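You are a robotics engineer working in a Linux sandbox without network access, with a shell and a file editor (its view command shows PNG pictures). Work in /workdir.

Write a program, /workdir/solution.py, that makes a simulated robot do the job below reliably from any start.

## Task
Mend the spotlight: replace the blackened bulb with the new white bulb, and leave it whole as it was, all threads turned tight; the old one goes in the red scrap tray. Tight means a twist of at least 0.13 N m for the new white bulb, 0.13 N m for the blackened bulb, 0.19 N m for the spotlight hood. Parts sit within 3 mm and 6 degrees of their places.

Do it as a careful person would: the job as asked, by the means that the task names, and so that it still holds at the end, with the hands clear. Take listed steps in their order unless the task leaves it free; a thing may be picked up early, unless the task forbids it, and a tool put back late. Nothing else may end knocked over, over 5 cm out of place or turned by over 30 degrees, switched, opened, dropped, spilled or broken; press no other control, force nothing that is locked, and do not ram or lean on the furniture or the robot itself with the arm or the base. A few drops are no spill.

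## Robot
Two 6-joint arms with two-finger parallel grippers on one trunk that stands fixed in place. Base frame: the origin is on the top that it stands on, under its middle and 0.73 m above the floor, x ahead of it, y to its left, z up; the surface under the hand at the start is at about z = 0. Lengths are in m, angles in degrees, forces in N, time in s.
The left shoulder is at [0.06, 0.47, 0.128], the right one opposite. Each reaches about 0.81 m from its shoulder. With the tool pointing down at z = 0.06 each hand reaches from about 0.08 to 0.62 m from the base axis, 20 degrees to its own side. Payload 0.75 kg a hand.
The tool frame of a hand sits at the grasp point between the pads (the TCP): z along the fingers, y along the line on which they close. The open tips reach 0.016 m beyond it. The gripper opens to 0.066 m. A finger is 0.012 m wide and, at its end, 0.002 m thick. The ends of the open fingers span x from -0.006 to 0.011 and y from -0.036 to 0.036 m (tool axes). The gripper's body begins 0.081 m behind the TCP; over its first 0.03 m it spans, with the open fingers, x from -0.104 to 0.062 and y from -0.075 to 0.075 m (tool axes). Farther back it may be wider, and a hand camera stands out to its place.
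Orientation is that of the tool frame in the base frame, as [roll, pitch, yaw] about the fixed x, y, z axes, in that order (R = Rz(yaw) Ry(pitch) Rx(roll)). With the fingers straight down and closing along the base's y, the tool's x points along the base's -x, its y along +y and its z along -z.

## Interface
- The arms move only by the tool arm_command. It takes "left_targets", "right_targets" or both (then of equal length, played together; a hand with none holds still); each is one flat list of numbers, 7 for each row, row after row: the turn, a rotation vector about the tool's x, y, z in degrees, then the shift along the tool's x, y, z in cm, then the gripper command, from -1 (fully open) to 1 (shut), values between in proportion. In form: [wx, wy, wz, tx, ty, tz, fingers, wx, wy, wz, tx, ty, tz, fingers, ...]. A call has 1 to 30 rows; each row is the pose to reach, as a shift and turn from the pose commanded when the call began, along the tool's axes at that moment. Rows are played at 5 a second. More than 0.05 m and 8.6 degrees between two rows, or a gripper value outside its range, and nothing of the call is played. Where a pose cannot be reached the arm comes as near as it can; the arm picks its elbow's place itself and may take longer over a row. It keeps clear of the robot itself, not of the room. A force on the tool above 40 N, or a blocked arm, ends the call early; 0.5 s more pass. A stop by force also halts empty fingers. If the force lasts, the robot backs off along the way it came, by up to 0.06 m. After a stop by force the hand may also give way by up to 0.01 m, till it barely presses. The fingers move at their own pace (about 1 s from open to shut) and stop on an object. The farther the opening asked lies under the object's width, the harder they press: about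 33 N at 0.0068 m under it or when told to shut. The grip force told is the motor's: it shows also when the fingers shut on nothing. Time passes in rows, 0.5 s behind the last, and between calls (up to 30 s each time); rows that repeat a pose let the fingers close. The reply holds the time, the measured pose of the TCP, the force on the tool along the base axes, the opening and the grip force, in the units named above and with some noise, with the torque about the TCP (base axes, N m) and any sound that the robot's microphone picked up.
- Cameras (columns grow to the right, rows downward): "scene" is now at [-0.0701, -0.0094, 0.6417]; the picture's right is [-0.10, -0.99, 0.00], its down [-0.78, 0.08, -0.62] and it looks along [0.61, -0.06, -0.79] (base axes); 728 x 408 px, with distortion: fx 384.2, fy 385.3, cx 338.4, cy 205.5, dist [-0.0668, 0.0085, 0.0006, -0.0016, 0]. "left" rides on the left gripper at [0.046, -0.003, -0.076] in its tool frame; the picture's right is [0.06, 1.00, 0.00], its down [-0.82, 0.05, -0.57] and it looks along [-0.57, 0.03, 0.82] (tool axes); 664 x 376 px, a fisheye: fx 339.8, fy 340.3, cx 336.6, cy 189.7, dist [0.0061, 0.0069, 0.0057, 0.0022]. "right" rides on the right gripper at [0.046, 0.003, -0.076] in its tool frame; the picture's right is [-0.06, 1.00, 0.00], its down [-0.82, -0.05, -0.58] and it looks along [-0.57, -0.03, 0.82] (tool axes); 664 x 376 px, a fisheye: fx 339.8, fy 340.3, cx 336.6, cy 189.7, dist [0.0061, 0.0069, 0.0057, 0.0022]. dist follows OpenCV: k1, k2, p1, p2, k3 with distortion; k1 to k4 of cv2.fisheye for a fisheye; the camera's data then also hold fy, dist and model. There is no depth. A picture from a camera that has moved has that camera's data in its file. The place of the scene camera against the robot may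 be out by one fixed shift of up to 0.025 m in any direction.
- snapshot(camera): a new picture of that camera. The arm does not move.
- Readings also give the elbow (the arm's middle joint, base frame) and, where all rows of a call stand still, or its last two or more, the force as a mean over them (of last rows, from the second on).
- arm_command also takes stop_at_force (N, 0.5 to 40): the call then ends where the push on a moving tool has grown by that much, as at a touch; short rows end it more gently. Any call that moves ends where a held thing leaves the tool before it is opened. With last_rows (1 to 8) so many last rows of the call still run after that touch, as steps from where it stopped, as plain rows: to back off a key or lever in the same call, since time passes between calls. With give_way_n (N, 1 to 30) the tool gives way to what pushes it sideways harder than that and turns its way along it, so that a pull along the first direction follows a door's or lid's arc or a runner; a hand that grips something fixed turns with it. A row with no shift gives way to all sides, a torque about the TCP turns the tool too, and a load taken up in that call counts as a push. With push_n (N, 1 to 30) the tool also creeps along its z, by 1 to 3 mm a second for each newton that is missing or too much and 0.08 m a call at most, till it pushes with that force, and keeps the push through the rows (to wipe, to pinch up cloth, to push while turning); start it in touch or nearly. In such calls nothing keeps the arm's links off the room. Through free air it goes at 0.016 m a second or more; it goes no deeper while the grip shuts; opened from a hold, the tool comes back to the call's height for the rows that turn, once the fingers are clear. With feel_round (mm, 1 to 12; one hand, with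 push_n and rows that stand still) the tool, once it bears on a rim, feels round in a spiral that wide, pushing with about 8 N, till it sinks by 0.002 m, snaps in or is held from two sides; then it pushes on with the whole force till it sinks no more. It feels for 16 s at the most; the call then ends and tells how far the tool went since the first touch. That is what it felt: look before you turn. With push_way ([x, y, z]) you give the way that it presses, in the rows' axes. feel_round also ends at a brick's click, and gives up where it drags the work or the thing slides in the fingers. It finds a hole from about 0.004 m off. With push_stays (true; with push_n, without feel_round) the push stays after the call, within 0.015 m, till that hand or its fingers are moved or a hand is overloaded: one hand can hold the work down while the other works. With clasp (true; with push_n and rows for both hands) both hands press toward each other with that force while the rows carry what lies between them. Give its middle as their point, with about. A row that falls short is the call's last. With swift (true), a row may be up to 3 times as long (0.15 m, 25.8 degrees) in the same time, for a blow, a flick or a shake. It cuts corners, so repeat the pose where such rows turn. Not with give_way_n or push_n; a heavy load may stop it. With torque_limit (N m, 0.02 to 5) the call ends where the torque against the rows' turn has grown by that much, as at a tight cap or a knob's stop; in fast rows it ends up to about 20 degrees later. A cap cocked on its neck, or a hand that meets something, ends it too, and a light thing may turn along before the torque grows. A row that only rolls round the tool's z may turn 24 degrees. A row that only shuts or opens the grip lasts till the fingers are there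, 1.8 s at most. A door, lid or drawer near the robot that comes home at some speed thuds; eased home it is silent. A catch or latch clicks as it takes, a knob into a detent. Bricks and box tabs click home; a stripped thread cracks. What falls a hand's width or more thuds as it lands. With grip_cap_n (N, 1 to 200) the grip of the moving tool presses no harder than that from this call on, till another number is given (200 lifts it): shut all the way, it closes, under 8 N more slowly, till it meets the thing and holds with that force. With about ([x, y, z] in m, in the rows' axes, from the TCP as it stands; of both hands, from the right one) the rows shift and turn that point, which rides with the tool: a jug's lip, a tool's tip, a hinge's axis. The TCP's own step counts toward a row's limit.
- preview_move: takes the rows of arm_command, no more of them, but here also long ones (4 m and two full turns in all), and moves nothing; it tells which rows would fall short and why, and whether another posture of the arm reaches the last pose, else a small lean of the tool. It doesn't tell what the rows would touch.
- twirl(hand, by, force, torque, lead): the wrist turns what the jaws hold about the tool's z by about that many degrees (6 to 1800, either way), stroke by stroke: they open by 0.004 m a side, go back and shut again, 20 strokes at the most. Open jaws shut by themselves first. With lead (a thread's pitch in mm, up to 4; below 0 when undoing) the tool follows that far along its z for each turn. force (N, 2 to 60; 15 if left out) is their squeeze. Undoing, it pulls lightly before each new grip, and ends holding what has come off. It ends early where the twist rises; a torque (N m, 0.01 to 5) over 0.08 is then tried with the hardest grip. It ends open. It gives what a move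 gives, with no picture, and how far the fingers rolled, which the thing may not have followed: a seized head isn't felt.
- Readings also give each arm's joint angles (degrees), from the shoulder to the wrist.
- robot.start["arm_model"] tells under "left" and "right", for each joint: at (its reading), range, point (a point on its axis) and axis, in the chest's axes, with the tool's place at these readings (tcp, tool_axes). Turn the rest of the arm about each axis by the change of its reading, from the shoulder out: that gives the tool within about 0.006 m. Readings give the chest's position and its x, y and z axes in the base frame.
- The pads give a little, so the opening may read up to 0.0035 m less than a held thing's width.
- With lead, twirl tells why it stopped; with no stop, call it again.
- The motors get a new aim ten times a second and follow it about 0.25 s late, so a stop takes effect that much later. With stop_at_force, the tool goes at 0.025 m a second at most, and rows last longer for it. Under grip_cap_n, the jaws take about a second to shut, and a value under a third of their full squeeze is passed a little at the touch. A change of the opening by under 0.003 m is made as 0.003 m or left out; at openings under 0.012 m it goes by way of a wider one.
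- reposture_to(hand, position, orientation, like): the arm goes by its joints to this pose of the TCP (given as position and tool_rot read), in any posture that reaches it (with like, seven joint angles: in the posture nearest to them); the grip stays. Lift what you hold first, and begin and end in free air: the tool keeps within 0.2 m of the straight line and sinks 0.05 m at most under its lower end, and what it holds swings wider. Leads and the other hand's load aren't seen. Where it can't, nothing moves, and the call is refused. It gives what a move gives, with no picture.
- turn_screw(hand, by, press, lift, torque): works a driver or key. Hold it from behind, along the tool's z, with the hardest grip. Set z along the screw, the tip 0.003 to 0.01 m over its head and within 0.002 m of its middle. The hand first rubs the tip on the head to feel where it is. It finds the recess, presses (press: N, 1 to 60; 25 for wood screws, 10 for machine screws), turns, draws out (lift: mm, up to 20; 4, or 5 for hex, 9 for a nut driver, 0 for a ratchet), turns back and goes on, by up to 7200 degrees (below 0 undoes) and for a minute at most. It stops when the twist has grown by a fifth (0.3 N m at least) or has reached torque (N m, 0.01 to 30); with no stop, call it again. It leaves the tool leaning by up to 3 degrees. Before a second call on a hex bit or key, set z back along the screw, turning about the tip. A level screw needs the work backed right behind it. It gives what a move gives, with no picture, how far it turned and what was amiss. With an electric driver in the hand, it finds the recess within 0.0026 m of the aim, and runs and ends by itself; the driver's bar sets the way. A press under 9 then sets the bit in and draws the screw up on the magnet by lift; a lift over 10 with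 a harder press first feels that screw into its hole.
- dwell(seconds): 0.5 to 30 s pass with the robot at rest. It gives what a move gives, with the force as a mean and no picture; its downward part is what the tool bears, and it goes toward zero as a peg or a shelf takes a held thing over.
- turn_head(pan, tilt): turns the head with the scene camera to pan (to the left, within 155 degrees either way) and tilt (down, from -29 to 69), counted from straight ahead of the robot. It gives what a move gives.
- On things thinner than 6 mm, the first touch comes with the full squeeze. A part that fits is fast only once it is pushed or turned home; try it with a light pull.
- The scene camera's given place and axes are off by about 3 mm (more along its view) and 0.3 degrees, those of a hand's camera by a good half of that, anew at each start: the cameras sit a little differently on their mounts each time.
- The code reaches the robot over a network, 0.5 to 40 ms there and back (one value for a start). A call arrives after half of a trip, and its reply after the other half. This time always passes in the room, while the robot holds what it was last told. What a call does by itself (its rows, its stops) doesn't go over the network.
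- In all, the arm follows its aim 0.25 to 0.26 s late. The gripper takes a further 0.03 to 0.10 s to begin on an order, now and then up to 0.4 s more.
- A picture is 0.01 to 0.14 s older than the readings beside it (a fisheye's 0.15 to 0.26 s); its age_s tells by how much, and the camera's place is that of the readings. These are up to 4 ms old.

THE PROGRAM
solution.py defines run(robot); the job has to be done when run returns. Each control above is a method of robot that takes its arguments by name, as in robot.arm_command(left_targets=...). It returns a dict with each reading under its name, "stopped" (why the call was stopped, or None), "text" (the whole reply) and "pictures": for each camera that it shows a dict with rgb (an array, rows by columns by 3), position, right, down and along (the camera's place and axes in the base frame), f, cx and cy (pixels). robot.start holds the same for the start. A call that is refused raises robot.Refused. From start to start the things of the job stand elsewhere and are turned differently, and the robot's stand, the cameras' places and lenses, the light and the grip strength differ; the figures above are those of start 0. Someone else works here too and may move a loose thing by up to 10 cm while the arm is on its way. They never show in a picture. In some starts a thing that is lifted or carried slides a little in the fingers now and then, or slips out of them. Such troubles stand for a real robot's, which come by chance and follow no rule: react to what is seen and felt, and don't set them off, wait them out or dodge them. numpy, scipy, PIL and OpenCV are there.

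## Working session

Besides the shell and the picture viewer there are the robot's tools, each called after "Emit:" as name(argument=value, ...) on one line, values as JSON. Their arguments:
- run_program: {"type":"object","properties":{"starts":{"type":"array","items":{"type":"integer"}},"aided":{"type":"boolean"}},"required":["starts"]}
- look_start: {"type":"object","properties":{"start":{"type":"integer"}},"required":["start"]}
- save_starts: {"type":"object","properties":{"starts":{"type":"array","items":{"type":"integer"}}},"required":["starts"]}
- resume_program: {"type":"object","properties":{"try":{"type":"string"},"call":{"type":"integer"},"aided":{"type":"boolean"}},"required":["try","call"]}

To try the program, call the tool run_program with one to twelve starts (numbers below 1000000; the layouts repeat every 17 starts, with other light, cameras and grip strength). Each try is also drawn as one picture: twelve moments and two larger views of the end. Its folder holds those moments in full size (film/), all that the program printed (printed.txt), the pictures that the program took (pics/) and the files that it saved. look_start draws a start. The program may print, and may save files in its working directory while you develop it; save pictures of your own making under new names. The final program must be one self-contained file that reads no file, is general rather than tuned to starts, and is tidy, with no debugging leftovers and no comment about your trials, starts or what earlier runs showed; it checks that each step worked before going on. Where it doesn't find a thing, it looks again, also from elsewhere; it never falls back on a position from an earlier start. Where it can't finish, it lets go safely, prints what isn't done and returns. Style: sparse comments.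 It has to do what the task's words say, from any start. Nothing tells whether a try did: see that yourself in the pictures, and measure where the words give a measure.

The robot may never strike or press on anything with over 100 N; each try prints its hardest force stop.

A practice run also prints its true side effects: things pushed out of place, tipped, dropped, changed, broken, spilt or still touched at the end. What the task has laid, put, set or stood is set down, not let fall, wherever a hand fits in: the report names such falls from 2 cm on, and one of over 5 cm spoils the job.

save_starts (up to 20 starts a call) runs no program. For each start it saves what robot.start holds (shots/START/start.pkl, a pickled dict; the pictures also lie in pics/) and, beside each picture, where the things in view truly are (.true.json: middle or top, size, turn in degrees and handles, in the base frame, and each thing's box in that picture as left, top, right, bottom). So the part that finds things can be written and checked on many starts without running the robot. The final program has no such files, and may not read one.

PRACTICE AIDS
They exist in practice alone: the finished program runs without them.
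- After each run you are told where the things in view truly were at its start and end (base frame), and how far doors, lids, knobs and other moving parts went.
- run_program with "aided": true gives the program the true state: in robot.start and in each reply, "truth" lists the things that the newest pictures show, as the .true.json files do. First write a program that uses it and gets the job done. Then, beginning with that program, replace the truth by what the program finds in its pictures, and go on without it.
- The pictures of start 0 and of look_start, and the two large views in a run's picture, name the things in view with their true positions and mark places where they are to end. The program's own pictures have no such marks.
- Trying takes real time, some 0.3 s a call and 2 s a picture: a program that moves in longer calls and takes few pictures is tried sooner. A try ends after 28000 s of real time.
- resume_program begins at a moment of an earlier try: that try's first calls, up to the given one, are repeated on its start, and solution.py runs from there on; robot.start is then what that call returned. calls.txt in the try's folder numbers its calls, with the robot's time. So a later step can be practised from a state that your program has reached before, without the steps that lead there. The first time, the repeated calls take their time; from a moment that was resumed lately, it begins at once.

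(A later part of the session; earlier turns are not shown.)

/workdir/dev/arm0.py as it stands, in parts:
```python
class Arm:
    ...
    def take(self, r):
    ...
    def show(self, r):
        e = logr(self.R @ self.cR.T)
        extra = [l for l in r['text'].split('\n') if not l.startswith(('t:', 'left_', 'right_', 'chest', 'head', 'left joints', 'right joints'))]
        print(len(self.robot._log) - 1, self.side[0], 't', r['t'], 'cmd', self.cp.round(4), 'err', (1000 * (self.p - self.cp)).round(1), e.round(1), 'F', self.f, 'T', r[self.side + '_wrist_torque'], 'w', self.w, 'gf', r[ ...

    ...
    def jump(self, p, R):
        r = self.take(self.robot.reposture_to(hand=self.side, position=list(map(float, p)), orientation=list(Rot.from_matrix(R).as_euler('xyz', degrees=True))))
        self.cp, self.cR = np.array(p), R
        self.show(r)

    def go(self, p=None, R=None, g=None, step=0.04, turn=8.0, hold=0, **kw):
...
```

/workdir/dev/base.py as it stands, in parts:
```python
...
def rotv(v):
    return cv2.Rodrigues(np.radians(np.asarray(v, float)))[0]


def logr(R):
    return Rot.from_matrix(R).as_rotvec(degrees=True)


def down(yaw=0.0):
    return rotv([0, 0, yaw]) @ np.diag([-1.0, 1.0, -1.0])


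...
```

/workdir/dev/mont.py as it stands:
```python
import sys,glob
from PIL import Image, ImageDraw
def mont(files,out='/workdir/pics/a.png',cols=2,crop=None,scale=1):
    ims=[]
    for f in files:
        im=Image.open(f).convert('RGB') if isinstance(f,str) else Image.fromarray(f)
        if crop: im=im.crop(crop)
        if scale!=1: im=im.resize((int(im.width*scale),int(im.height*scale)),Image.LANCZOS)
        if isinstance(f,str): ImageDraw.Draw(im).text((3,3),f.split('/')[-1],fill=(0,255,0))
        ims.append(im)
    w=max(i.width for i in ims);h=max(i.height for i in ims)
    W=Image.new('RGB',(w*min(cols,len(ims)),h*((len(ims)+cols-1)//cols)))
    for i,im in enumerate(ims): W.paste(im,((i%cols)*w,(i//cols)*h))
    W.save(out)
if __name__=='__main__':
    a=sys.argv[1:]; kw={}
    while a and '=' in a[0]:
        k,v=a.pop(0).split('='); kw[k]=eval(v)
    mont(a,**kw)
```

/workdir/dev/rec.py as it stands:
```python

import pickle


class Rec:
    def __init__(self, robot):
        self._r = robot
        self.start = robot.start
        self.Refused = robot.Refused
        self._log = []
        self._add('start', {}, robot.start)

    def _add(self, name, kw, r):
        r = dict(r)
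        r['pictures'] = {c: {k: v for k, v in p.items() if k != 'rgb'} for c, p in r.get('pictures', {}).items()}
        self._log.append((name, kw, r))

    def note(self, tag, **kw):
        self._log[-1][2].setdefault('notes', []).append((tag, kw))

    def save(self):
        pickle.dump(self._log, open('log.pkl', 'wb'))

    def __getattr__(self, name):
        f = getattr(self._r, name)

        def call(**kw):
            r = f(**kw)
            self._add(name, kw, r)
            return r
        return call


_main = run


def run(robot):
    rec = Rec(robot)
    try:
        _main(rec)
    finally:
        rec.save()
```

```bash
cd /workdir; cut -c1-400 runs/005_start0/printed.txt | head -42
```

```text
1 l t 1.7 cmd [0.3  0.36 0.25] err [ 0.8 -1.  -4.2] [ 0.5  1.1 -0.1] F [ 3.1 -1.4  0.8] T [0.03, 0.08, -0.03] w 0.066 gf 0.1
2 r t 2.6 cmd [ 0.25 -0.1   0.2 ] err [-0.7 -0.8 -1.8] [-0.4  0.2 -0.1] F [-0.9 -0.6  1.8] T [-0.01, 0.03, -0.01] w 0.066 gf 0.2
    jump t 2.6 dq [0.01 0.12 0.18 0.05 0.14 0.11] e [-0.01 -0.12 -0.18 -0.05 -0.14 -0.11] tau [ 0.21 -0.79 -0.31  0.13  0.21  0.01]
    4 t 3.5 dq [4.02 3.97 4.15 3.9  3.75 4.1 ] e [-0.02  0.03 -0.15  0.1   0.25 -0.1 ] tau [-0.28 -0.23 -0.11 -0.17 -0.   -0.01]
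    0 t 4.4 dq [0.06 1.49 1.02 0.16 0.13 0.13] e [-0.06 -1.49 -1.02 -0.16 -0.13 -0.13] tau [-0.15  0.4  -0.1  -0.02 -0.24  0.01]
    0.2 t 5.1 dq [0.1  1.5  0.88 0.11 0.17 0.17] e [ 0.1  -1.3  -0.68  0.09  0.03  0.03] tau [-0.28  0.05 -0.38 -0.06 -0.31  0.01]
    0.4 t 5.8 dq [0.4  1.45 0.9  0.12 0.2  0.47] e [-0.   -1.05 -0.5   0.28  0.2  -0.07] tau [ 0.11  0.24 -0.18  0.07 -0.3   0.02]
    0.6 t 6.5 dq [0.47 1.46 0.91 0.32 0.3  0.53] e [ 0.13 -0.86 -0.31  0.28  0.3   0.07] tau [-0.17 -0.1  -0.73 -0.13 -0.52 -0.01]
    0.8 t 7.3 dq [0.64 1.41 1.16 0.55 0.42 0.68] e [ 0.16 -0.61 -0.36  0.25  0.38  0.12] tau [ 0.24 -0.06 -0.08  0.05 -0.08  0.  ]
    1.0 t 8.0 dq [0.72 1.42 1.13 1.03 0.62 0.83] e [ 0.28 -0.42 -0.13 -0.03  0.38  0.17] tau [-0.51 -0.48 -0.55 -0.27 -0.2   0.01]
    1.3 t 8.7 dq [1.02 1.69 1.19 1.24 1.1  1.12] e [ 0.28 -0.39  0.11  0.06  0.2   0.18] tau [ 0.   -0.34 -0.24 -0.04 -0.07 -0.02]
    1.6 t 9.4 dq [1.4  1.82 1.6  1.45 1.52 1.56] e [ 0.2  -0.22 -0.    0.15  0.08  0.04] tau [-0.   -0.3  -0.12 -0.    0.02 -0.03]
    2.0 t 10.1 dq [1.86 2.13 2.23 1.86 1.78 2.04] e [ 0.14 -0.13 -0.23  0.14  0.22 -0.04] tau [-0.27 -0.06  0.02 -0.16 -0.02 -0.01]
    2.5 t 10.8 dq [2.13 2.94 2.42 2.45 2.58 2.3 ] e [ 0.37 -0.44  0.08  0.05 -0.08  0.2 ] tau [ 0.01 -0.35  0.23 -0.06  0.3  -0.03]
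    2.6 t 11.5 dq [2.35 2.94 2.85 2.43 2.42 2.49] e [ 0.25 -0.34 -0.25  0.17  0.18  0.11] tau [-0.14 -0.39 -0.22 -0.13  0.13  0.01]
    2.7 t 12.2 dq [2.6  3.1  2.9  2.48 2.57 2.72] e [ 0.1  -0.4  -0.2   0.22  0.13 -0.02] tau [ 0.42  0.1   0.31  0.16  0.12 -0.02]
    2.5 t 12.9 dq [2.55 3.12 2.88 2.59 2.61 2.56] e [-0.05 -0.62 -0.38 -0.09 -0.11 -0.06] tau [0.27 0.03 0.15 0.12 0.13 0.02]
    2.2 t 13.6 dq [2.4  3.13 2.7  2.18 2.56 2.44] e [-0.2  -0.93 -0.5   0.02 -0.36 -0.24] tau [0.11 0.34 0.84 0.1  0.48 0.02]
    1.8 t 14.3 dq [1.92 3.13 2.3  2.02 2.18 1.92] e [-0.12 -1.33 -0.5  -0.22 -0.38 -0.12] tau [-0.03  0.42  0.28  0.05  0.01  0.05]
    1.4 t 15.0 dq [1.5  3.08 2.12 1.59 1.72 1.44] e [-0.1  -1.68 -0.72 -0.19 -0.32 -0.04] tau [-0.    0.68  0.25  0.06 -0.13 -0.02]
    1 t 15.7 dq [1.26 2.86 1.57 0.97 1.44 1.28] e [-0.26 -1.86 -0.57  0.03 -0.44 -0.28] tau [ 0.03  1.15  0.3   0.05 -0.35 -0.01]
    0.5 t 16.6 dq [0.39 2.43 0.99 0.72 0.77 0.38] e [ 0.11 -1.93 -0.49 -0.22 -0.27  0.12] tau [-0.15  1.02  0.1  -0.06 -0.46 -0.02]
    0 t 17.4 dq [0.22 1.71 0.94 0.08 0.04 0.19] e [-0.22 -1.71 -0.94 -0.08 -0.04 -0.19] tau [ 0.13  0.95  0.62  0.09 -0.01  0.02]
    -0.5 t 18.1 dq [-0.36  1.12  0.49 -0.42 -0.4  -0.44] e [-0.14 -1.62 -0.99 -0.08 -0.1  -0.06] tau [-0.04  0.73  0.37  0.02 -0.06 -0.01]
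    dwell t 19.6 dq [-0.37  1.19  0.14 -0.44 -0.34 -0.45] e [-0.13 -1.69 -0.64 -0.06 -0.16 -0.05] tau [ 0.05  0.88  0.46  0.04 -0.13 -0.01]
    dwell t 21.1 dq [-0.39  1.12  0.15 -0.41 -0.41 -0.47] e [-0.11 -1.62 -0.65 -0.09 -0.09 -0.03] tau [-0.38  0.74  0.12 -0.12 -0.31  0.02]
    dwell t 22.6 dq [-0.41  1.1   0.04 -0.41 -0.29 -0.49] e [-0.09 -1.6  -0.54 -0.09 -0.21 -0.01] tau [ 0.23  0.51  0.1   0.15 -0.18  0.04]
    dwell t 31.1 dq [-0.4   0.85  0.   -0.45 -0.45 -0.38] e [-0.1  -1.35 -0.5  -0.05 -0.05 -0.12] tau [ 0.52  0.44 -0.23  0.28 -0.41 -0.01]
    dwell t 39.6 dq [-0.45  0.73 -0.08 -0.48 -0.47 -0.43] e [-0.05 -1.23 -0.42 -0.02 -0.03 -0.07] tau [ 0.22  0.32 -0.14  0.14 -0.3   0.04]
    dwell t 48.1 dq [-0.46  0.6  -0.09 -0.45 -0.47 -0.44] e [-0.04 -1.1  -0.41 -0.05 -0.03 -0.06] tau [ 0.24  0.09  0.    0.1  -0.02  0.01]
    pre t 49.9 dq [-0.15  1.37  1.19  0.25  0.24 -0.19] e [ 0.15 -1.37 -1.19 -0.25 -0.24  0.19] tau [-0.16  0.77  0.37 -0.05 -0.06 -0.  ]
    dither t 56.2 dq [-0.01  0.88  0.44  0.01 -0.02 -0.12] e [ 0.01 -0.88 -0.44 -0.01  0.02  0.12] tau [-0.04  0.14  0.15 -0.    0.03  0.04]
    pre t 58.0 dq [ 0.13  0.39  0.26 -0.25 -0.49 -0.06] e [-0.13 -0.39 -0.26  0.25  0.49  0.06] tau [-0.03  0.07  0.05 -0.05 -0.07  0.01]
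    dither t 64.3 dq [ 0.06  0.86  0.57  0.01 -0.13  0.15] e [-0.06 -0.86 -0.57 -0.01  0.13 -0.15] tau [ 0.45 -0.23 -0.73  0.24 -0.39  0.02]
    pre t 66.2 dq [ 0.09  1.75  1.05  0.24 -0.22  0.05] e [-0.09 -1.75 -1.05 -0.24  0.22 -0.05] tau [ 0.06  0.95  0.49  0.08 -0.12 -0.  ]
    dither t 72.5 dq [ 0.1   0.91  0.4  -0.07  0.04  0.2 ] e [-0.1  -0.91 -0.4   0.07 -0.04 -0.2 ] tau [-0.16  0.36 -0.06 -0.06 -0.19  0.02]
    pre t 74.4 dq [-0.1   0.28  0.07 -0.22 -0.33  0.01] e [ 0.1  -0.28 -0.07  0.22  0.33 -0.01] tau [-0.04 -0.56 -0.47 -0.05 -0.1  -0.01]
    dither t 80.7 dq [ 0.08  0.66  0.73 -0.04 -0.17  0.08] e [-0.08 -0.66 -0.73  0.04  0.17 -0.08] tau [-0.08  0.07  0.63 -0.    0.38  0.02]
    -3 t 84.6 dq [-2.88 -1.76 -2.76 -2.87 -2.25 -2.86] e [-0.12 -1.24 -0.24 -0.13 -0.75 -0.14] tau [-0.12  0.66  0.59 -0.02  0.12  0.02]
    0 t 85.7 dq [-0.43  0.22 -0.03 -0.22 -0.21 -0.43] e [ 0.43 -0.22  0.03  0.22  0.21  0.43] tau [ 0.01 -0.22 -0.38 -0.06 -0.17 -0.02]
    2.5 t 86.6 dq [2.19 2.38 2.73 2.37 1.92 2.1 ] e [ 0.31  0.12 -0.23  0.13  0.58  0.4 ] tau [-0.18 -0.35 -0.32 -0.14 -0.03  0.02]
    0 t 87.5 dq [-0.16  1.    1.2   0.43 -0.17 -0.05] e [ 0.16 -1.   -1.2  -0.43  0.17  0.05] tau [-0.06  0.6   0.51  0.03  0.05  0.02]
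```

```bash
cd /workdir; cat >> dev/arm0.py <<'EOF'

    CAL = {'right': (np.array([2.8, 0, 1.8]) / 1000, rotv([-1.45, -1.5, 2.45])), 'left': (np.array([-5.3, -6.0, 1.5]) / 1000, rotv([-2.2, 0.8, -1.0]))}

    def true(self):
        dp, dR = self.CAL[self.side]
        return self.p + dp, dR @ self.R

    def to(self, p, R, g=None, tol=0.001, n=5, **kw):
        for i in range(n):
            tp, tR = self.true()
            e = np.array(p) - tp
            if i and np.linalg.norm(e * [1, 1, .5]) < tol:
                break
            show, self.show = self.show, lambda r: None
            r = self.go(self.cp + e, R @ tR.T @ self.cR, g, **kw)
            self.show = show
            if r is None or r['stopped']:
                break
        tp, tR = self.true()
        print('to', i, 'true', tp.round(4), logr(tR @ R.T).round(1), end=' | ')
        self.show(self.r)


def tr(r, *names):
    for t in r.get('truth', []):
        if any(n in t['name'] for n in names):
            print('     ', t['name'], t.get('centre'), t.get('size'), t.get('yaw'), t.get('tilt'), t.get('foot_top_z'))
EOF
cat > dev/e4.py <<'EOF'

def run(robot):
    R = Arm(robot, 'right'); L = Arm(robot, 'left')
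    h = np.array([.288, -.046, 0])
    L.jump([0.29, 0.15, 0.2], down(-90))
    L.jump([0.29, 0.075, 0.09], rotv([0, 0, -90]) @ rotv([0, -50, 0]) @ down(0))
    R.jump([0.28, -0.05, 0.18], down(60))
    def look():
        robot.snapshot(camera='right'); tr(robot.snapshot(camera='left'), 'spot', 'lens', 'black', 'ring', 'sleeve', 'brass', 'spacer')
    R.to(h + [0, 0, .135], down(60)); look()
    R.to(h + [0, 0, .1], down(60), step=0.01); look()
    R.go(g=1, grip_cap_n=20); look()
    for i in range(4):
        r = R.take(robot.twirl(hand='right', by=-360, force=25, lead=-2.0)); R.show(r); look()
        if R.r['right_grip_force'] > 3: break
    print(r['text'])
EOF
cat dev/base.py dev/arm0.py dev/e4.py dev/rec.py > solution.py
```

```text
(no output)
```

Emit:
run_program(starts=[0], aided=true)

```text
start 0: the program ran to its end; ended at 186 s after 29 calls; force stops 0; side effects: none; picture: runs/006_start0/film.png
truly, at the start (base frame, m): swivel spotlight middle [0.333, -0.043, 0.034], turned -86.0 degrees; frosted lens middle [0.288, -0.046, 0.099], turned -86.0 degrees; new white bulb middle [0.183, -0.178, 0.019], turned -165.0 degrees; spotlight hood middle [0.288, -0.046, 0.086], turned -86.0 degrees; dud tray top [0.21, 0.185, 0.004], turned -92.0 degrees; bulb board middle [0.242, -0.212, 0.015], turned -88.0 degrees; red scrap tray middle [0.21, 0.185, 0.015], turned -92.0 degrees; leaflet middle [0.56, 0.01, 0.133], turned -91.0 degrees
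truly, at the end (base frame, m): swivel spotlight middle [0.333, -0.043, 0.034], turned -86.0 degrees; frosted lens middle [0.288, -0.046, 0.099], turned -87.0 degrees; new white bulb middle [0.183, -0.178, 0.019], turned -165.0 degrees; spotlight hood middle [0.288, -0.046, 0.09], turned -82.0 degrees; dud tray top [0.21, 0.185, 0.004], turned -92.0 degrees; red scrap tray middle [0.21, 0.185, 0.015], turned -92.0 degrees; bulb board middle [0.242, -0.212, 0.015], turned -88.0 degrees; leaflet middle [0.56, 0.01, 0.133], turned -91.0 degrees
4 -7.6] [-1.1  0.9 -0.3] F [-1.5 -2.5 -0.3] T [0.06, -0.02, 0.02] w 0.066 gf 0.1 fingers rolled: -360.0 strokes: 5
      swivel spotlight [0.333, -0.043, 0.034] [0.16, 0.19, 0.068] -86.0 0 [0.0, 0.068]
      frosted lens [0.288, -0.046, 0.099] [0.049, 0.049, 0.017] -86.0 0 [0.09, 0.107]
      spotlight hood [0.288, -0.046, 0.087] [0.058, 0.057, 0.051] -81.0 0 [0.062, 0.113]
21 r t 92.2 cmd [ 0.284  -0.0436  0.1005] err [ 2.1 -0.5 -4.2] [-1.3  0.9 -1.8] F [ 0.4 -0.4 -0.3] T [0.08, -0.03, -0.02] w 0.066 gf 0.0 fingers rolled: -360.0 strokes: 4
      swivel spotlight [0.333, -0.043, 0.034] [0.16, 0.19, 0.068] -86.0 0 [0.0, 0.068]
      frosted lens [0.288, -0.046, 0.099] [0.049, 0.049, 0.017] -86.0 0 [0.09, 0.107]
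      spotlight hood [0.288, -0.046, 0.089] [0.058, 0.057, 0.051] -82.0 0 [0.063, 0.114]
24 r t 136.8 cmd [ 0.284  -0.0436  0.1005] err [3.1 1.1 2.9] [-0.8  0.5 -0.7] F [0.3 1.2 0.7] T [-0.05, 0.07, 0.03] w 0.066 gf 0.1 fingers rolled: -360.0 strokes: 4
      swivel spotlight [0.333, -0.043, 0.034] [0.16, 0.19, 0.068] -86.0 0 [0.0, 0.068]
      frosted lens [0.288, -0.046, 0.099] [0.049, 0.049, 0.017] -86.0 0 [0.09, 0.107]
      spotlight hood [0.288, -0.046, 0.09] [0.058, 0.057, 0.051] -81.0 0 [0.065, 0.116]
27 r t 185.7 cmd [ 0.284  -0.0436  0.1005] err [3.9 2.5 3. ] [ 0.   0.6 -1.8] F [1.3 2.1 0.9] T [-0.1, 0.0, 0.02] w 0.066 gf 0.0 fingers rolled: -360.0 strokes: 4
      swivel spotlight [0.333, -0.043, 0.034] [0.16, 0.19, 0.068] -86.0 0 [0.0, 0.068]
      frosted lens [0.288, -0.046, 0.099] [0.049, 0.049, 0.017] -87.0 0 [0.09, 0.107]
      spotlight hood [0.288, -0.046, 0.09] [0.058, 0.057, 0.051] -82.0 0 [0.065, 0.116]
t: 185.7
left_position: [0.2881, 0.0764, 0.084]
left_tool_rot: [-179.3, 48.9, 90.5]
left_wrist_force: [-0.3, 0.9, -0.1]
left_mean force: [0.02, 0.06, 0.02]
left_wrist_torque: [0.01, 0.0, 0.01]
left_gripper_width: 0.066
left_grip_force: 0.1
left_joint angles: [46.6, 9.7, 0.0, 121.7, 75.5, 32.6, -104.7]
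left_elbow: [0.1349, 0.391, 0.4141]
right_position: [0.2879, -0.0411, 0.1035]
right_tool_rot: [177.3, 0.7, -124.3]
right_wrist_force: [1.3, 2.1, 0.9]
right_mean force: [0.82, 1.47, 0.88]
right_wrist_torque: [-0.1, 0.0, 0.02]
right_gripper_width: 0.066
right_grip_force: 0.0
right_joint angles: [60.9, 27.1, 0.0, 75.4, 2.7, 76.6, 4.6]
right_elbow: [0.1521, -0.3039, 0.368]
chest position: [0.0002, 0.0, 0.1281]
chest axes: [[1.0, 0.0, 0.0], [0.0, 1.0, 0.0], [0.0, 0.0, 1.0]]
head pan, tilt: [-6.0, 52.0]
fingers rolled: -360.0
strokes: 4
```

```bash
cd /workdir; cut -c1-600 runs/006_start0/printed.txt | head -22; python3 dev/mont.py $(ls runs/006_start0/pics/*.png | tail -n +4 | sed -n '1,2p;5,8p;11,12p')
```

```text
1 l t 1.9 cmd [0.29 0.15 0.2 ] err [  1.5   0.1 -10.9] [1.6 1.1 0. ] F [ 3.3 -3.6  0.3] T [0.1, 0.02, -0.03] w 0.066 gf 0.1
2 l t 4.0 cmd [0.29  0.075 0.09 ] err [-1.5  0.1 -1.8] [ 0.6  0.2 -0.2] F [ 0.8 -0.6  1.5] T [0.0, 0.0, -0.09] w 0.066 gf 0.1
3 r t 5.4 cmd [ 0.28 -0.05  0.18] err [-2.2 -2.8 -6.7] [-1.2  0.6  0. ] F [-2.  -3.6 -0.9] T [-0.04, 0.1, 0.04] w 0.066 gf 0.0
to 4 true [ 0.2889 -0.0465  0.1332] [-0.3  0.  -0.1] | 8 r t 9.1 cmd [ 0.285  -0.044   0.1395] err [ 1.1 -2.5 -8.1] [-1.2  0.4 -0.4] F [0.8 0.2 1.1] T [-0.07, 0.03, -0.03] w 0.066 gf 0.1
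      swivel spotlight [0.333, -0.043, 0.034] [0.16, 0.19, 0.068] -86.0 0 [0.0, 0.068]
      frosted lens [0.288, -0.046, 0.099] [0.049, 0.049, 0.017] -86.0 0 [0.09, 0.107]
      spotlight hood [0.288, -0.046, 0.086] [0.058, 0.057, 0.051] -86.0 0 [0.06, 0.111]
to 2 true [ 0.2878 -0.0458  0.0992] [-0.   0.1  0.4] | 12 r t 11.2 cmd [ 0.284  -0.0436  0.1005] err [ 1.  -2.2 -3.1] [-0.6  0.3  0.3] F [-0.1 -0.6  1.1] T [-0.05, 0.07, 0.01] w 0.066 gf 0.1
      swivel spotlight [0.333, -0.043, 0.034] [0.16, 0.19, 0.068] -86.0 0 [0.0, 0.068]
      frosted lens [0.288, -0.046, 0.099] [0.049, 0.049, 0.017] -86.0 0 [0.09, 0.107]
      spotlight hood [0.288, -0.046, 0.086] [0.058, 0.057, 0.051] -86.0 0 [0.06, 0.111]
15 r t 12.5 cmd [ 0.284  -0.0436  0.1005] err [ 0.8 -2.7 -6.1] [-0.8  0.5 -0.1] F [ 0.5 -1.1  4.3] T [-0.02, 0.18, 0.0] w 0.057 gf 18.9
      swivel spotlight [0.333, -0.043, 0.034] [0.16, 0.19, 0.068] -86.0 0 [0.0, 0.068]
      frosted lens [0.288, -0.046, 0.099] [0.049, 0.049, 0.017] -86.0 0 [0.09, 0.107]
      spotlight hood [0.288, -0.046, 0.086] [0.058, 0.057, 0.051] -86.0 0 [0.06, 0.111]
18 r t 56.0 cmd [ 0.284  -0.0436  0.1005] err [ 1.3 -1.4 -7.6] [-1.1  0.9 -0.3] F [-1.5 -2.5 -0.3] T [0.06, -0.02, 0.02] w 0.066 gf 0.1 fingers rolled: -360.0 strokes: 5
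      swivel spotlight [0.333, -0.043, 0.034] [0.16, 0.19, 0.068] -86.0 0 [0.0, 0.068]
      frosted lens [0.288, -0.046, 0.099] [0.049, 0.049, 0.017] -86.0 0 [0.09, 0.107]
      spotlight hood [0.288, -0.046, 0.087] [0.058, 0.057, 0.051] -81.0 0 [0.062, 0.113]
21 r t 92.2 cmd [ 0.284  -0.0436  0.1005] err [ 2.1 -0.5 -4.2] [-1.3  0.9 -1.8] F [ 0.4 -0.4 -0.3] T [0.08, -0.03, -0.02] w 0.066 gf 0.0 fingers rolled: -360.0 strokes: 4
      swivel spotlight [0.333, -0.043, 0.034] [0.16, 0.19, 0.068] -86.0 0 [0.0, 0.068]
      frosted lens [0.288, -0.046, 0.099] [0.049, 0.049, 0.017] -86.0 0 [0.09, 0.107]
```

View /workdir/pics/a.png

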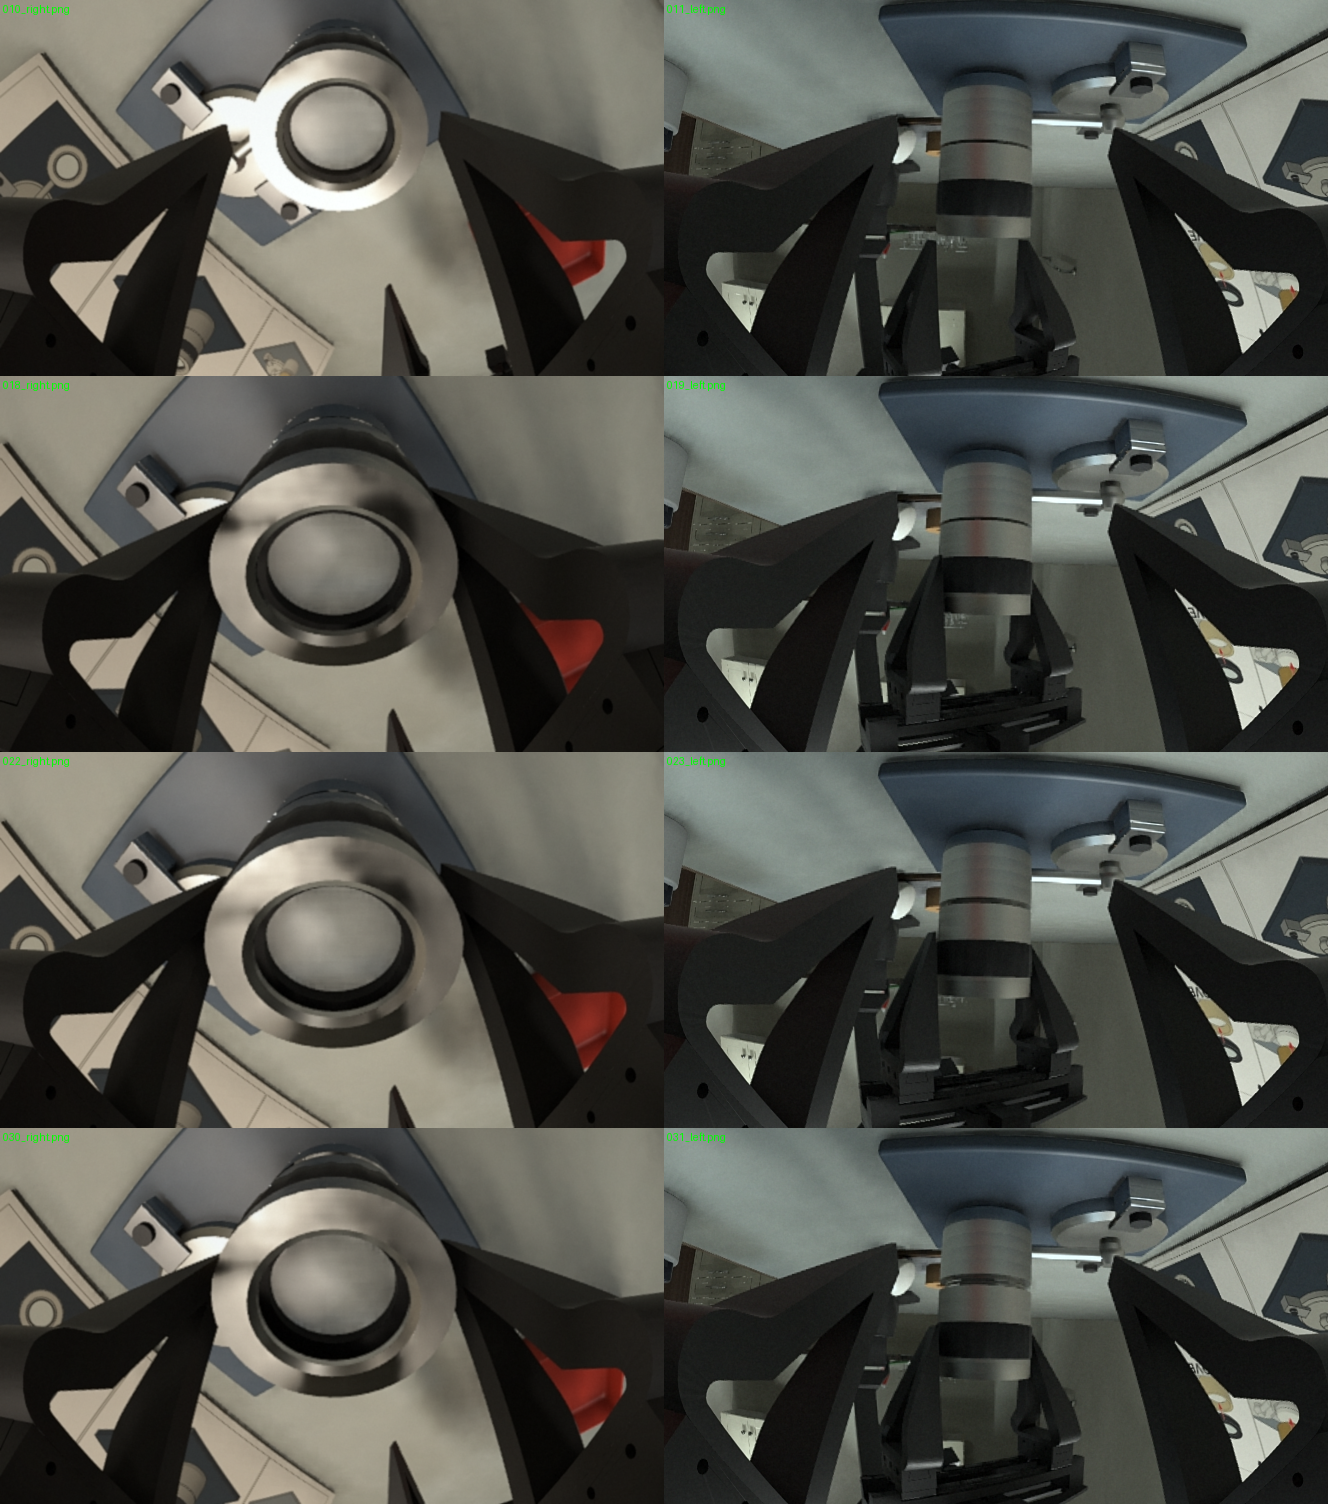

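```bash
cd /workdir; cat > dev/e5.py <<'EOF'

def run(robot):
    print(robot.start.keys())
    R = Arm(robot, 'right'); L = Arm(robot, 'left')
    h = np.array([.288, -.046, 0])
    def look():
        a = robot.snapshot(camera='right'); b = robot.snapshot(camera='left')
        seen = {t['name']: t for t in a['truth'] + b['truth']}
        tr({'truth': seen.values()}, 'hood', 'lens', 'black', 'ring', 'sleeve', 'brass', 'spacer', 'collar', 'gold', 'refl')
    R.to(h + [0, 0, .107], down(60))
    R.go(g=1, grip_cap_n=20)
    for z in (.115, .125, .135, .15, .175):
        R.to(h + [0, 0, z], down(60), step=0.005, n=2)
        if z in (.125, .175): look()
    a = np.array([.36, -.25, 0])
    R.to(a + [0, 0, .175], down(60), n=1)
    R.to(a + [0, 0, .06], down(60))
    for z in range(8):
        R.go(R.cp - [0, 0, .003])
        if R.f[2] > 7: break
    R.go(g=-1)
    R.to(a + [0, 0, .09], down(60), n=2); look()
    R.to(a + [0, 0, .175], down(60), n=1)
    R.to(h + [0, 0, .175], down(60), n=1)
    R.to(h + [0, 0, .135], down(60)); look()
    R.to(h + [0, 0, .108], down(60), step=0.01)
    R.go(g=1, grip_cap_n=12); look()
    for z in (.115, .125, .15):
        R.to(h + [0, 0, z], down(60), step=0.005, n=2)
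    look()
    a = np.array([.30, -.33, 0])
    R.to(a + [0, 0, .15], down(60), n=1)
    R.to(a + [0, 0, .035], down(60))
    for z in range(8):
        R.go(R.cp - [0, 0, .003])
        if R.f[2] > 7: break
    R.go(g=-1)
    R.to(a + [0, 0, .06], down(60), n=2); look()
    R.to(a + [0, 0, .15], down(60), n=1)
    R.to(h + [0, 0, .15], down(60), n=1)
    R.to(h + [0, 0, .12], down(60)); look()
    print([t['name'] for t in robot.snapshot(camera='scene')['truth']])
    robot.dwell(seconds=0.5)
EOF
cat dev/base.py dev/arm0.py dev/e5.py dev/rec.py > solution.py; tail -4 runs/006_start0/calls.txt
```

```text
26 136.9 s snapshot
27 185.7 s twirl
28 185.7 s snapshot
29 185.7 s snapshot
```

Emit:
resume_program(try="006_start0", call=27, aided=true)

```text
start 0: the program ran to its end; ended at 243 s after 76 calls; force stops 0; side effects: none; picture: runs/007_start0/film.png
truly, at the start (base frame, m): swivel spotlight middle [0.333, -0.043, 0.034], turned -86.0 degrees; frosted lens middle [0.288, -0.046, 0.099], turned -86.0 degrees; new white bulb middle [0.183, -0.178, 0.019], turned -165.0 degrees; spotlight hood middle [0.288, -0.046, 0.086], turned -86.0 degrees; dud tray top [0.21, 0.185, 0.004], turned -92.0 degrees; bulb board middle [0.242, -0.212, 0.015], turned -88.0 degrees; red scrap tray middle [0.21, 0.185, 0.015], turned -92.0 degrees; leaflet middle [0.56, 0.01, 0.133], turned -91.0 degrees
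truly, at the end (base frame, m): swivel spotlight middle [0.333, -0.043, 0.034], turned -86.0 degrees; reflector collar middle [0.299, -0.331, 0.014], turned -85.0 degrees; frosted lens middle [0.3, -0.331, 0.031], turned -85.0 degrees; new white bulb middle [0.183, -0.178, 0.019], turned -165.0 degrees; spotlight hood middle [0.363, -0.248, 0.026], turned -81.0 degrees; blackened bulb middle [0.288, -0.046, 0.058], turned -86.0 degrees; dud tray top [0.21, 0.185, 0.004], turned -92.0 degrees; red scrap tray middle [0.21, 0.185, 0.015], turned -92.0 degrees; bulb board middle [0.242, -0.212, 0.015], turned -88.0 degrees; leaflet middle [0.56, 0.01, 0.133], turned -91.0 degrees
7, 0.125] [0.049, 0.049, 0.028] -86.0 1 [0.11, 0.139]
      frosted lens [0.289, -0.047, 0.141] [0.049, 0.049, 0.017] -87.0 1 [0.132, 0.15]
      spotlight hood [0.363, -0.248, 0.026] [0.058, 0.057, 0.051] -81.0 0 [0.0, 0.051]
      blackened bulb [0.288, -0.046, 0.058] [0.039, 0.039, 0.064] -86.0 0 [0.026, 0.09]
to 0 true [ 0.2975 -0.3279  0.1596] [ 1.6 -0.4  0. ] | 56 r t 228.4 cmd [ 0.2962 -0.3296  0.1621] err [-1.5  1.7 -4.3] [ 0.   0.6 -0.1] F [3.  1.9 0. ] T [-0.06, 0.03, 0.01] w 0.0477 gf 9.5
to 3 true [ 0.3008 -0.3297  0.0352] [ 0.2 -0.4  0.1] | 59 r t 231.6 cmd [ 0.296  -0.3327  0.0296] err [2.  3.  3.8] [ 1.4 -1.1 -0. ] F [0.3 0.2 6.1] T [0.07, -0.17, 0.01] w 0.0477 gf 10.0
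60 r t 232.3 cmd [ 0.296  -0.3327  0.0266] err [2.  2.6 4.6] [ 1.2 -0.8 -0. ] F [ 0.1  0.3 10. ] T [-0.08, 0.02, -0.04] w 0.0477 gf 10.2
61 r t 233.2 cmd [ 0.296  -0.3327  0.0266] err [0.6 1.9 1.6] [ 0.7 -0.2  0.1] F [-0.7  0.8  0.5] T [0.05, -0.02, -0.04] w 0.0657 gf 0.1
to 1 true [ 0.2992 -0.3303  0.0603] [ 0. -0. -0.] | 63 r t 234.7 cmd [ 0.3018 -0.3293  0.0641] err [-5.4 -1.  -5.6] [-0.1  1.   0. ] F [ 0.5 -0.3 -2.6] T [0.03, -0.08, 0.01] w 0.0657 gf 0.1
      reflector collar [0.299, -0.331, 0.014] [0.049, 0.049, 0.028] -85.0 0 [0.0, 0.028]
      frosted lens [0.3, -0.331, 0.031] [0.049, 0.049, 0.017] -85.0 0 [0.022, 0.039]
      spotlight hood [0.363, -0.248, 0.026] [0.058, 0.057, 0.051] -81.0 0 [0.0, 0.051]
      blackened bulb [0.288, -0.046, 0.058] [0.039, 0.039, 0.064] -86.0 0 [0.026, 0.09]
to 0 true [ 0.3019 -0.3282  0.1477] [0.2 0.1 0.1] | 66 r t 235.8 cmd [ 0.3026 -0.329   0.1538] err [-3.5  0.8 -7.9] [0.1 1.  0.1] F [ 0.3 -0.6 -1.2] T [0.05, -0.02, -0.02] w 0.0657 gf 0.1
to 0 true [ 0.2911 -0.0477  0.1579] [ 0.2 -0.7  0.2] | 67 r t 237.9 cmd [ 0.2887 -0.0468  0.1561] err [-0.4 -0.9 -0. ] [0.3 0.3 0.2] F [-1.5 -2.7 -1.1] T [0.07, 0.03, 0.01] w 0.0657 gf 0.1
to 4 true [ 0.2866 -0.0458  0.1191] [-0.3  0.5  0.2] | 72 r t 241.5 cmd [ 0.2859 -0.0457  0.1241] err [-2.1 -0.1 -6.8] [-1.   0.8  0.3] F [-0.7  0.3 -1. ] T [-0.03, 0.07, 0.0] w 0.0657 gf 0.0
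      frosted lens [0.3, -0.331, 0.031] [0.049, 0.049, 0.017] -85.0 0 [0.022, 0.039]
      spotlight hood [0.363, -0.248, 0.026] [0.058, 0.057, 0.051] -81.0 0 [0.0, 0.051]
      blackened bulb [0.288, -0.046, 0.058] [0.039, 0.039, 0.064] -86.0 0 [0.026, 0.09]
['swivel spotlight', 'reflector collar', 'frosted lens', 'new white bulb', 'spotlight hood', 'blackened bulb', 'dud tray', 'red scrap tray', 'bulb board', 'leaflet']
```

```bash
cd /workdir; cut -c1-250 runs/007_start0/printed.txt | grep -v "^to [01] " | sed -n '2,44p'; python3 dev/mont.py 'crop=(170,0,500,300)' cols=4 $(ls runs/007_start0/pics/*.png | tail -n 17 | head -16)
```

```text
to 3 true [ 0.2873 -0.0464  0.1059] [-0.4  0.2  0.2] | 3 r t 187.8 cmd [ 0.2843 -0.0445  0.117 ] err [  0.2  -1.9 -12.9] [-1.8  0.9 -0.3] F [ 0.4 -0.1 -1.6] T [0.09, -0.03, 0.0] w 0.066 gf 0.1
4 r t 188.9 cmd [ 0.2843 -0.0445  0.117 ] err [ 0.7 -0.6 -9. ] [-1.   0.5 -0.3] F [ 1.5  2.9 -0.2] T [0.01, 0.02, 0.0] w 0.0567 gf 17.6
      frosted lens [0.288, -0.047, 0.099] [0.049, 0.049, 0.017] -87.0 0 [0.09, 0.107]
      spotlight hood [0.288, -0.046, 0.108] [0.058, 0.057, 0.051] -82.0 0 [0.082, 0.134]
      reflector collar [0.287, -0.047, 0.082] [0.049, 0.049, 0.028] -86.0 0 [0.068, 0.096]
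      reflector collar [0.287, -0.047, 0.082] [0.049, 0.049, 0.028] -86.0 0 [0.068, 0.096]
      frosted lens [0.288, -0.047, 0.099] [0.049, 0.049, 0.017] -87.0 0 [0.09, 0.107]
      spotlight hood [0.289, -0.046, 0.156] [0.058, 0.057, 0.051] -82.0 0 [0.13, 0.182]
to 4 true [ 0.3611 -0.2491  0.0583] [0.  0.2 0.2] | 21 r t 202.2 cmd [ 0.3611 -0.2485  0.0597] err [-2.8 -0.6 -3.2] [-0.1  0.6 -0.1] F [ 0.3  0.5 -0.4] T [-0.11, 0.05, 0.04] w 0.0567 gf 18.3
22 r t 202.9 cmd [ 0.3611 -0.2485  0.0567] err [-1.9 -0.1 -0.2] [ 0.1  0.3 -0.1] F [ 0.3 -0.1  0.3] T [-0.07, 0.09, 0.02] w 0.0567 gf 17.5
23 r t 203.6 cmd [ 0.3611 -0.2485  0.0537] err [-0.6  1.   2.5] [ 0.5 -0.1  0. ] F [0.1 0.8 0.4] T [-0.09, 0.04, 0.03] w 0.0567 gf 18.6
24 r t 204.3 cmd [ 0.3611 -0.2485  0.0507] err [0.1 1.4 3.6] [ 0.5 -0.2  0. ] F [0.1 0.2 0.2] T [-0.04, 0.03, 0.0] w 0.0567 gf 17.7
25 r t 205.0 cmd [ 0.3611 -0.2485  0.0477] err [0.1 1.5 3.7] [ 0.5 -0.2  0. ] F [0.7 0.  1.3] T [-0.07, 0.04, 0.04] w 0.0567 gf 18.6
26 r t 205.7 cmd [ 0.3611 -0.2485  0.0447] err [-0.4  0.9  3.7] [ 0.5 -0.2  0. ] F [-0.1 -0.5  1.3] T [-0.08, 0.07, 0.06] w 0.0567 gf 18.5
27 r t 206.4 cmd [ 0.3611 -0.2485  0.0417] err [0.4 1.4 3.6] [ 0.5 -0.2  0. ] F [0.8 0.5 1.3] T [-0.05, 0.04, 0.03] w 0.0567 gf 18.1
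28 r t 207.1 cmd [ 0.3611 -0.2485  0.0387] err [0.1 1.4 4.8] [ 0.5 -0.2  0.1] F [-0.8 -1.2  8.1] T [-0.1, -0.09, 0.0] w 0.0567 gf 18.2
29 r t 208.0 cmd [ 0.3611 -0.2485  0.0387] err [-0.4  2.   3.3] [ 0.7 -0.1  0.2] F [1.3 0.  0.9] T [-0.06, 0.06, 0.02] w 0.066 gf 0.0
      reflector collar [0.287, -0.047, 0.082] [0.049, 0.049, 0.028] -86.0 0 [0.068, 0.096]
      frosted lens [0.288, -0.047, 0.099] [0.049, 0.049, 0.017] -87.0 0 [0.09, 0.107]
      spotlight hood [0.363, -0.248, 0.026] [0.058, 0.057, 0.051] -81.0 0 [0.0, 0.051]
to 4 true [ 0.2875 -0.0478  0.1317] [-0.6  0.3 -0.2] | 40 r t 216.3 cmd [ 0.2851 -0.046   0.1358] err [-0.4 -1.8 -5.9] [-0.7  0.4 -0.4] F [-1.6 -0.9 -0.8] T [0.08, 0.03, -0.03] w 0.066 gf 0.1
      reflector collar [0.287, -0.047, 0.082] [0.049, 0.049, 0.028] -86.0 0 [0.068, 0.096]
      frosted lens [0.288, -0.047, 0.099] [0.049, 0.049, 0.017] -87.0 0 [0.09, 0.107]
      spotlight hood [0.363, -0.248, 0.026] [0.058, 0.057, 0.051] -81.0 0 [0.0, 0.051]
to 2 true [ 0.2887 -0.0456  0.1084] [ 0.1 -0.2 -0.1] | 44 r t 218.3 cmd [ 0.2844 -0.0448  0.1038] err [ 1.5 -0.8  2.8] [ 0.2 -0.4 -0.1] F [ 0.  -1.2  0.7] T [0.07, -0.04, 0.0] w 0.066 gf 0.1
45 r t 220.2 cmd [ 0.2844 -0.0448  0.1038] err [ 1.  -1.   1.7] [ 0.2 -0.1 -0.3] F [0.4 1.2 3.8] T [-0.19, -0.02, -0.02] w 0.0477 gf 9.5
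      reflector collar [0.288, -0.047, 0.082] [0.049, 0.049, 0.028] -86.0 0 [0.068, 0.096]
      frosted lens [0.288, -0.047, 0.099] [0.049, 0.049, 0.017] -87.0 0 [0.09, 0.107]
      spotlight hood [0.363, -0.248, 0.026] [0.058, 0.057, 0.051] -81.0 0 [0.0, 0.051]
      reflector collar [0.289, -0.047, 0.125] [0.049, 0.049, 0.028] -86.0 1 [0.11, 0.139]
      frosted lens [0.289, -0.047, 0.141] [0.049, 0.049, 0.017] -87.0 1 [0.132, 0.15]
      spotlight hood [0.363, -0.248, 0.026] [0.058, 0.057, 0.051] -81.0 0 [0.0, 0.051]
      blackened bulb [0.288, -0.046, 0.058] [0.039, 0.039, 0.064] -86.0 0 [0.026, 0.09]
to 3 true [ 0.3008 -0.3297  0.0352] [ 0.2 -0.4  0.1] | 59 r t 231.6 cmd [ 0.296  -0.3327  0.0296] err [2.  3.  3.8] [ 1.4 -1.1 -0. ] F [0.3 0.2 6.1] T [0.07, -0.17, 0.01] w 0.0477 gf 10.0
60 r t 232.3 cmd [ 0.296  -0.3327  0.0266] err [2.  2.6 4.6] [ 1.2 -0.8 -0. ] F [ 0.1  0.3 10. ] T [-0.08, 0.02, -0.04] w 0.0477 gf 10.2
61 r t 233.2 cmd [ 0.296  -0.3327  0.0266] err [0.6 1.9 1.6] [ 0.7 -0.2  0.1] F [-0.7  0.8  0.5] T [0.05, -0.02, -0.04] w 0.0657 gf 0.1
      reflector collar [0.299, -0.331, 0.014] [0.049, 0.049, 0.028] -85.0 0 [0.0, 0.028]
      frosted lens [0.3, -0.331, 0.031] [0.049, 0.049, 0.017] -85.0 0 [0.022, 0.039]
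      spotlight hood [0.363, -0.248, 0.026] [0.058, 0.057, 0.051] -81.0 0 [0.0, 0.051]
      blackened bulb [0.288, -0.046, 0.058] [0.039, 0.039, 0.064] -86.0 0 [0.026, 0.09]
to 4 true [ 0.2866 -0.0458  0.1191] [-0.3  0.5  0.2] | 72 r t 241.5 cmd [ 0.2859 -0.0457  0.1241] err [-2.1 -0.1 -6.8] [-1.   0.8  0.3] F [-0.7  0.3 -1. ] T [-0.03, 0.07, 0.0] w 0.0657 gf 0.0
      frosted lens [0.3, -0.331, 0.031] [0.049, 0.049, 0.017] -85.0 0 [0.022, 0.039]
      spotlight hood [0.363, -0.248, 0.026] [0.058, 0.057, 0.051] -81.0 0 [0.0, 0.051]
```

View /workdir/pics/a.png

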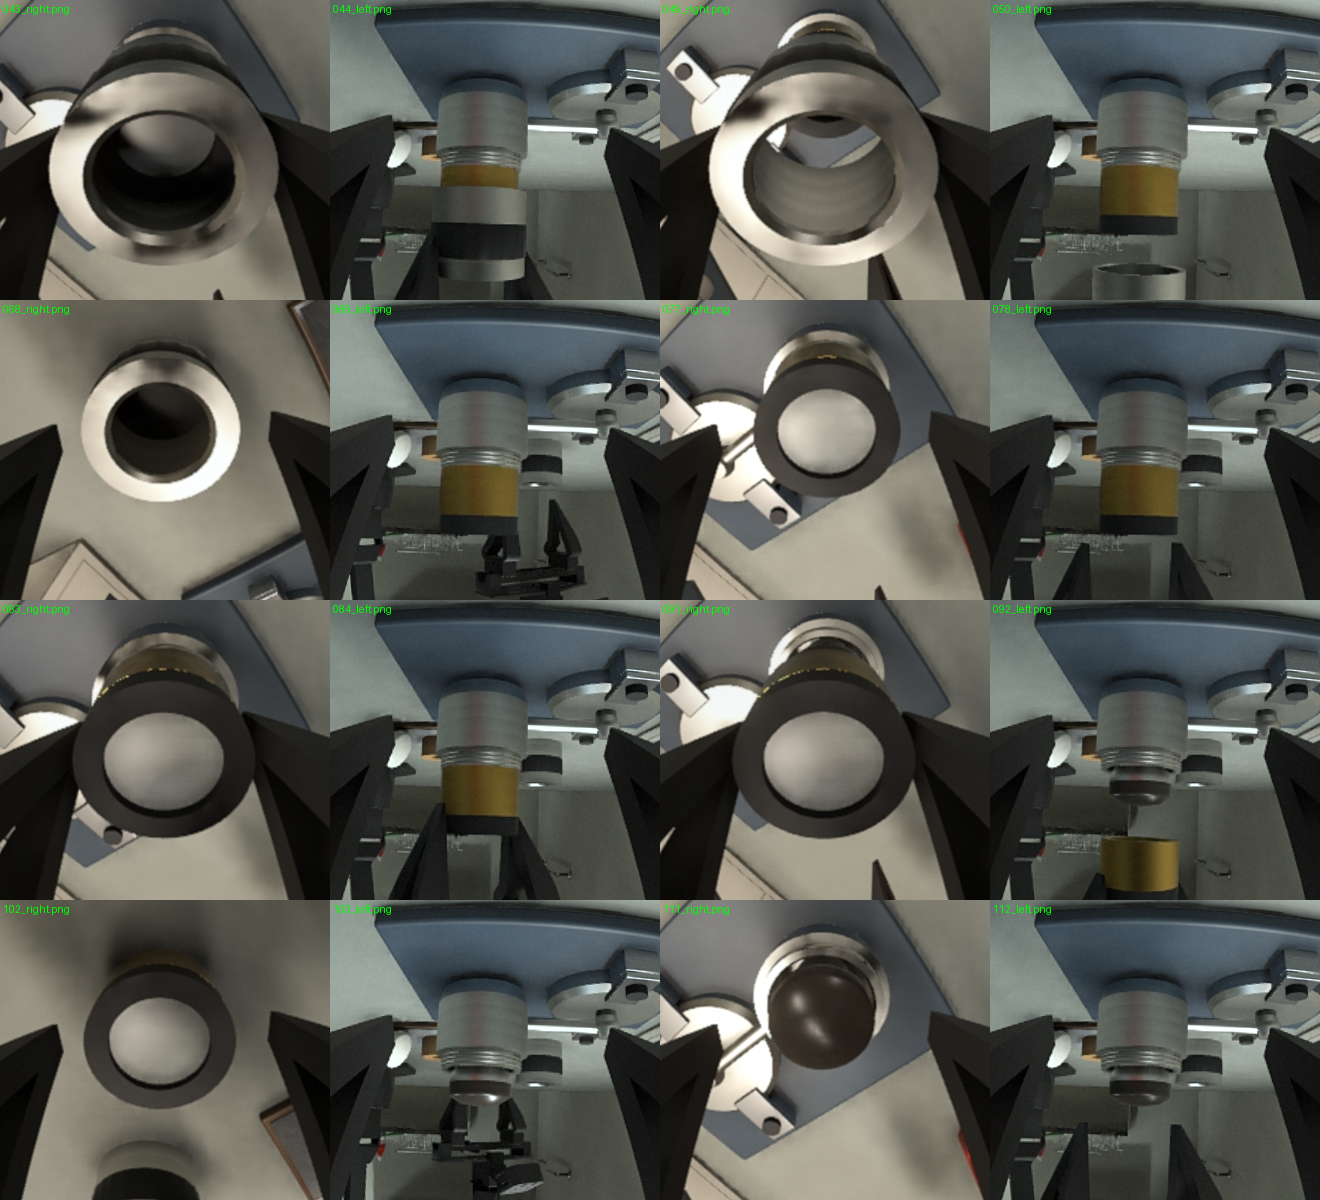

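```bash
cd /workdir
cat > dev/e6.py <<'EOF'

def run(robot):
    R = Arm(robot, 'right'); L = Arm(robot, 'left')
    h = np.array([.288, -.046, 0])
    def look():
        a = robot.snapshot(camera='right'); b = robot.snapshot(camera='left')
        seen = {t['name']: t for t in a['truth'] + b['truth']}
        tr({'truth': seen.values()}, 'black')
    def roll(a, dz=0, per=20, **kw):
        n = int(np.ceil(abs(a) / per))
        rows = []
        for i in range(1, n + 1):
            rows += [0, 0, a * i / n, 0, 0, 100 * dz * i / n, R.g]
        r = R.take(robot.arm_command(right_targets=rows, **kw))
        R.cp = R.cp + R.cR[:, 2] * dz; R.cR = R.cR @ rotv([0, 0, a])
        print('q6', R.q[5], end=' '); R.show(r); tr(r, 'black')
    R.to(h + [0, 0, .088], down(60), step=0.01)
    R.go(g=1, grip_cap_n=20); look()
    for a in (-2, -2, -2, -2, -4, -8, -20, -110):
        roll(a)
    for i in range(3):
        R.go(g=-0.7); roll(300); R.to(h + [0, 0, .09 + .002 * i], R.true()[1]); R.go(g=1)
        roll(-150, -0.001); roll(-150, -0.001)
    look()
    for i in range(8):
        R.go(R.cp + [0, 0, .003]); tr(R.r, 'black')
        if R.f[2] < -6: break
    look()
    robot.dwell(seconds=0.5)
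EOF
cat dev/base.py dev/arm0.py dev/e6.py dev/rec.py > solution.py
```

```text
(no output)
```

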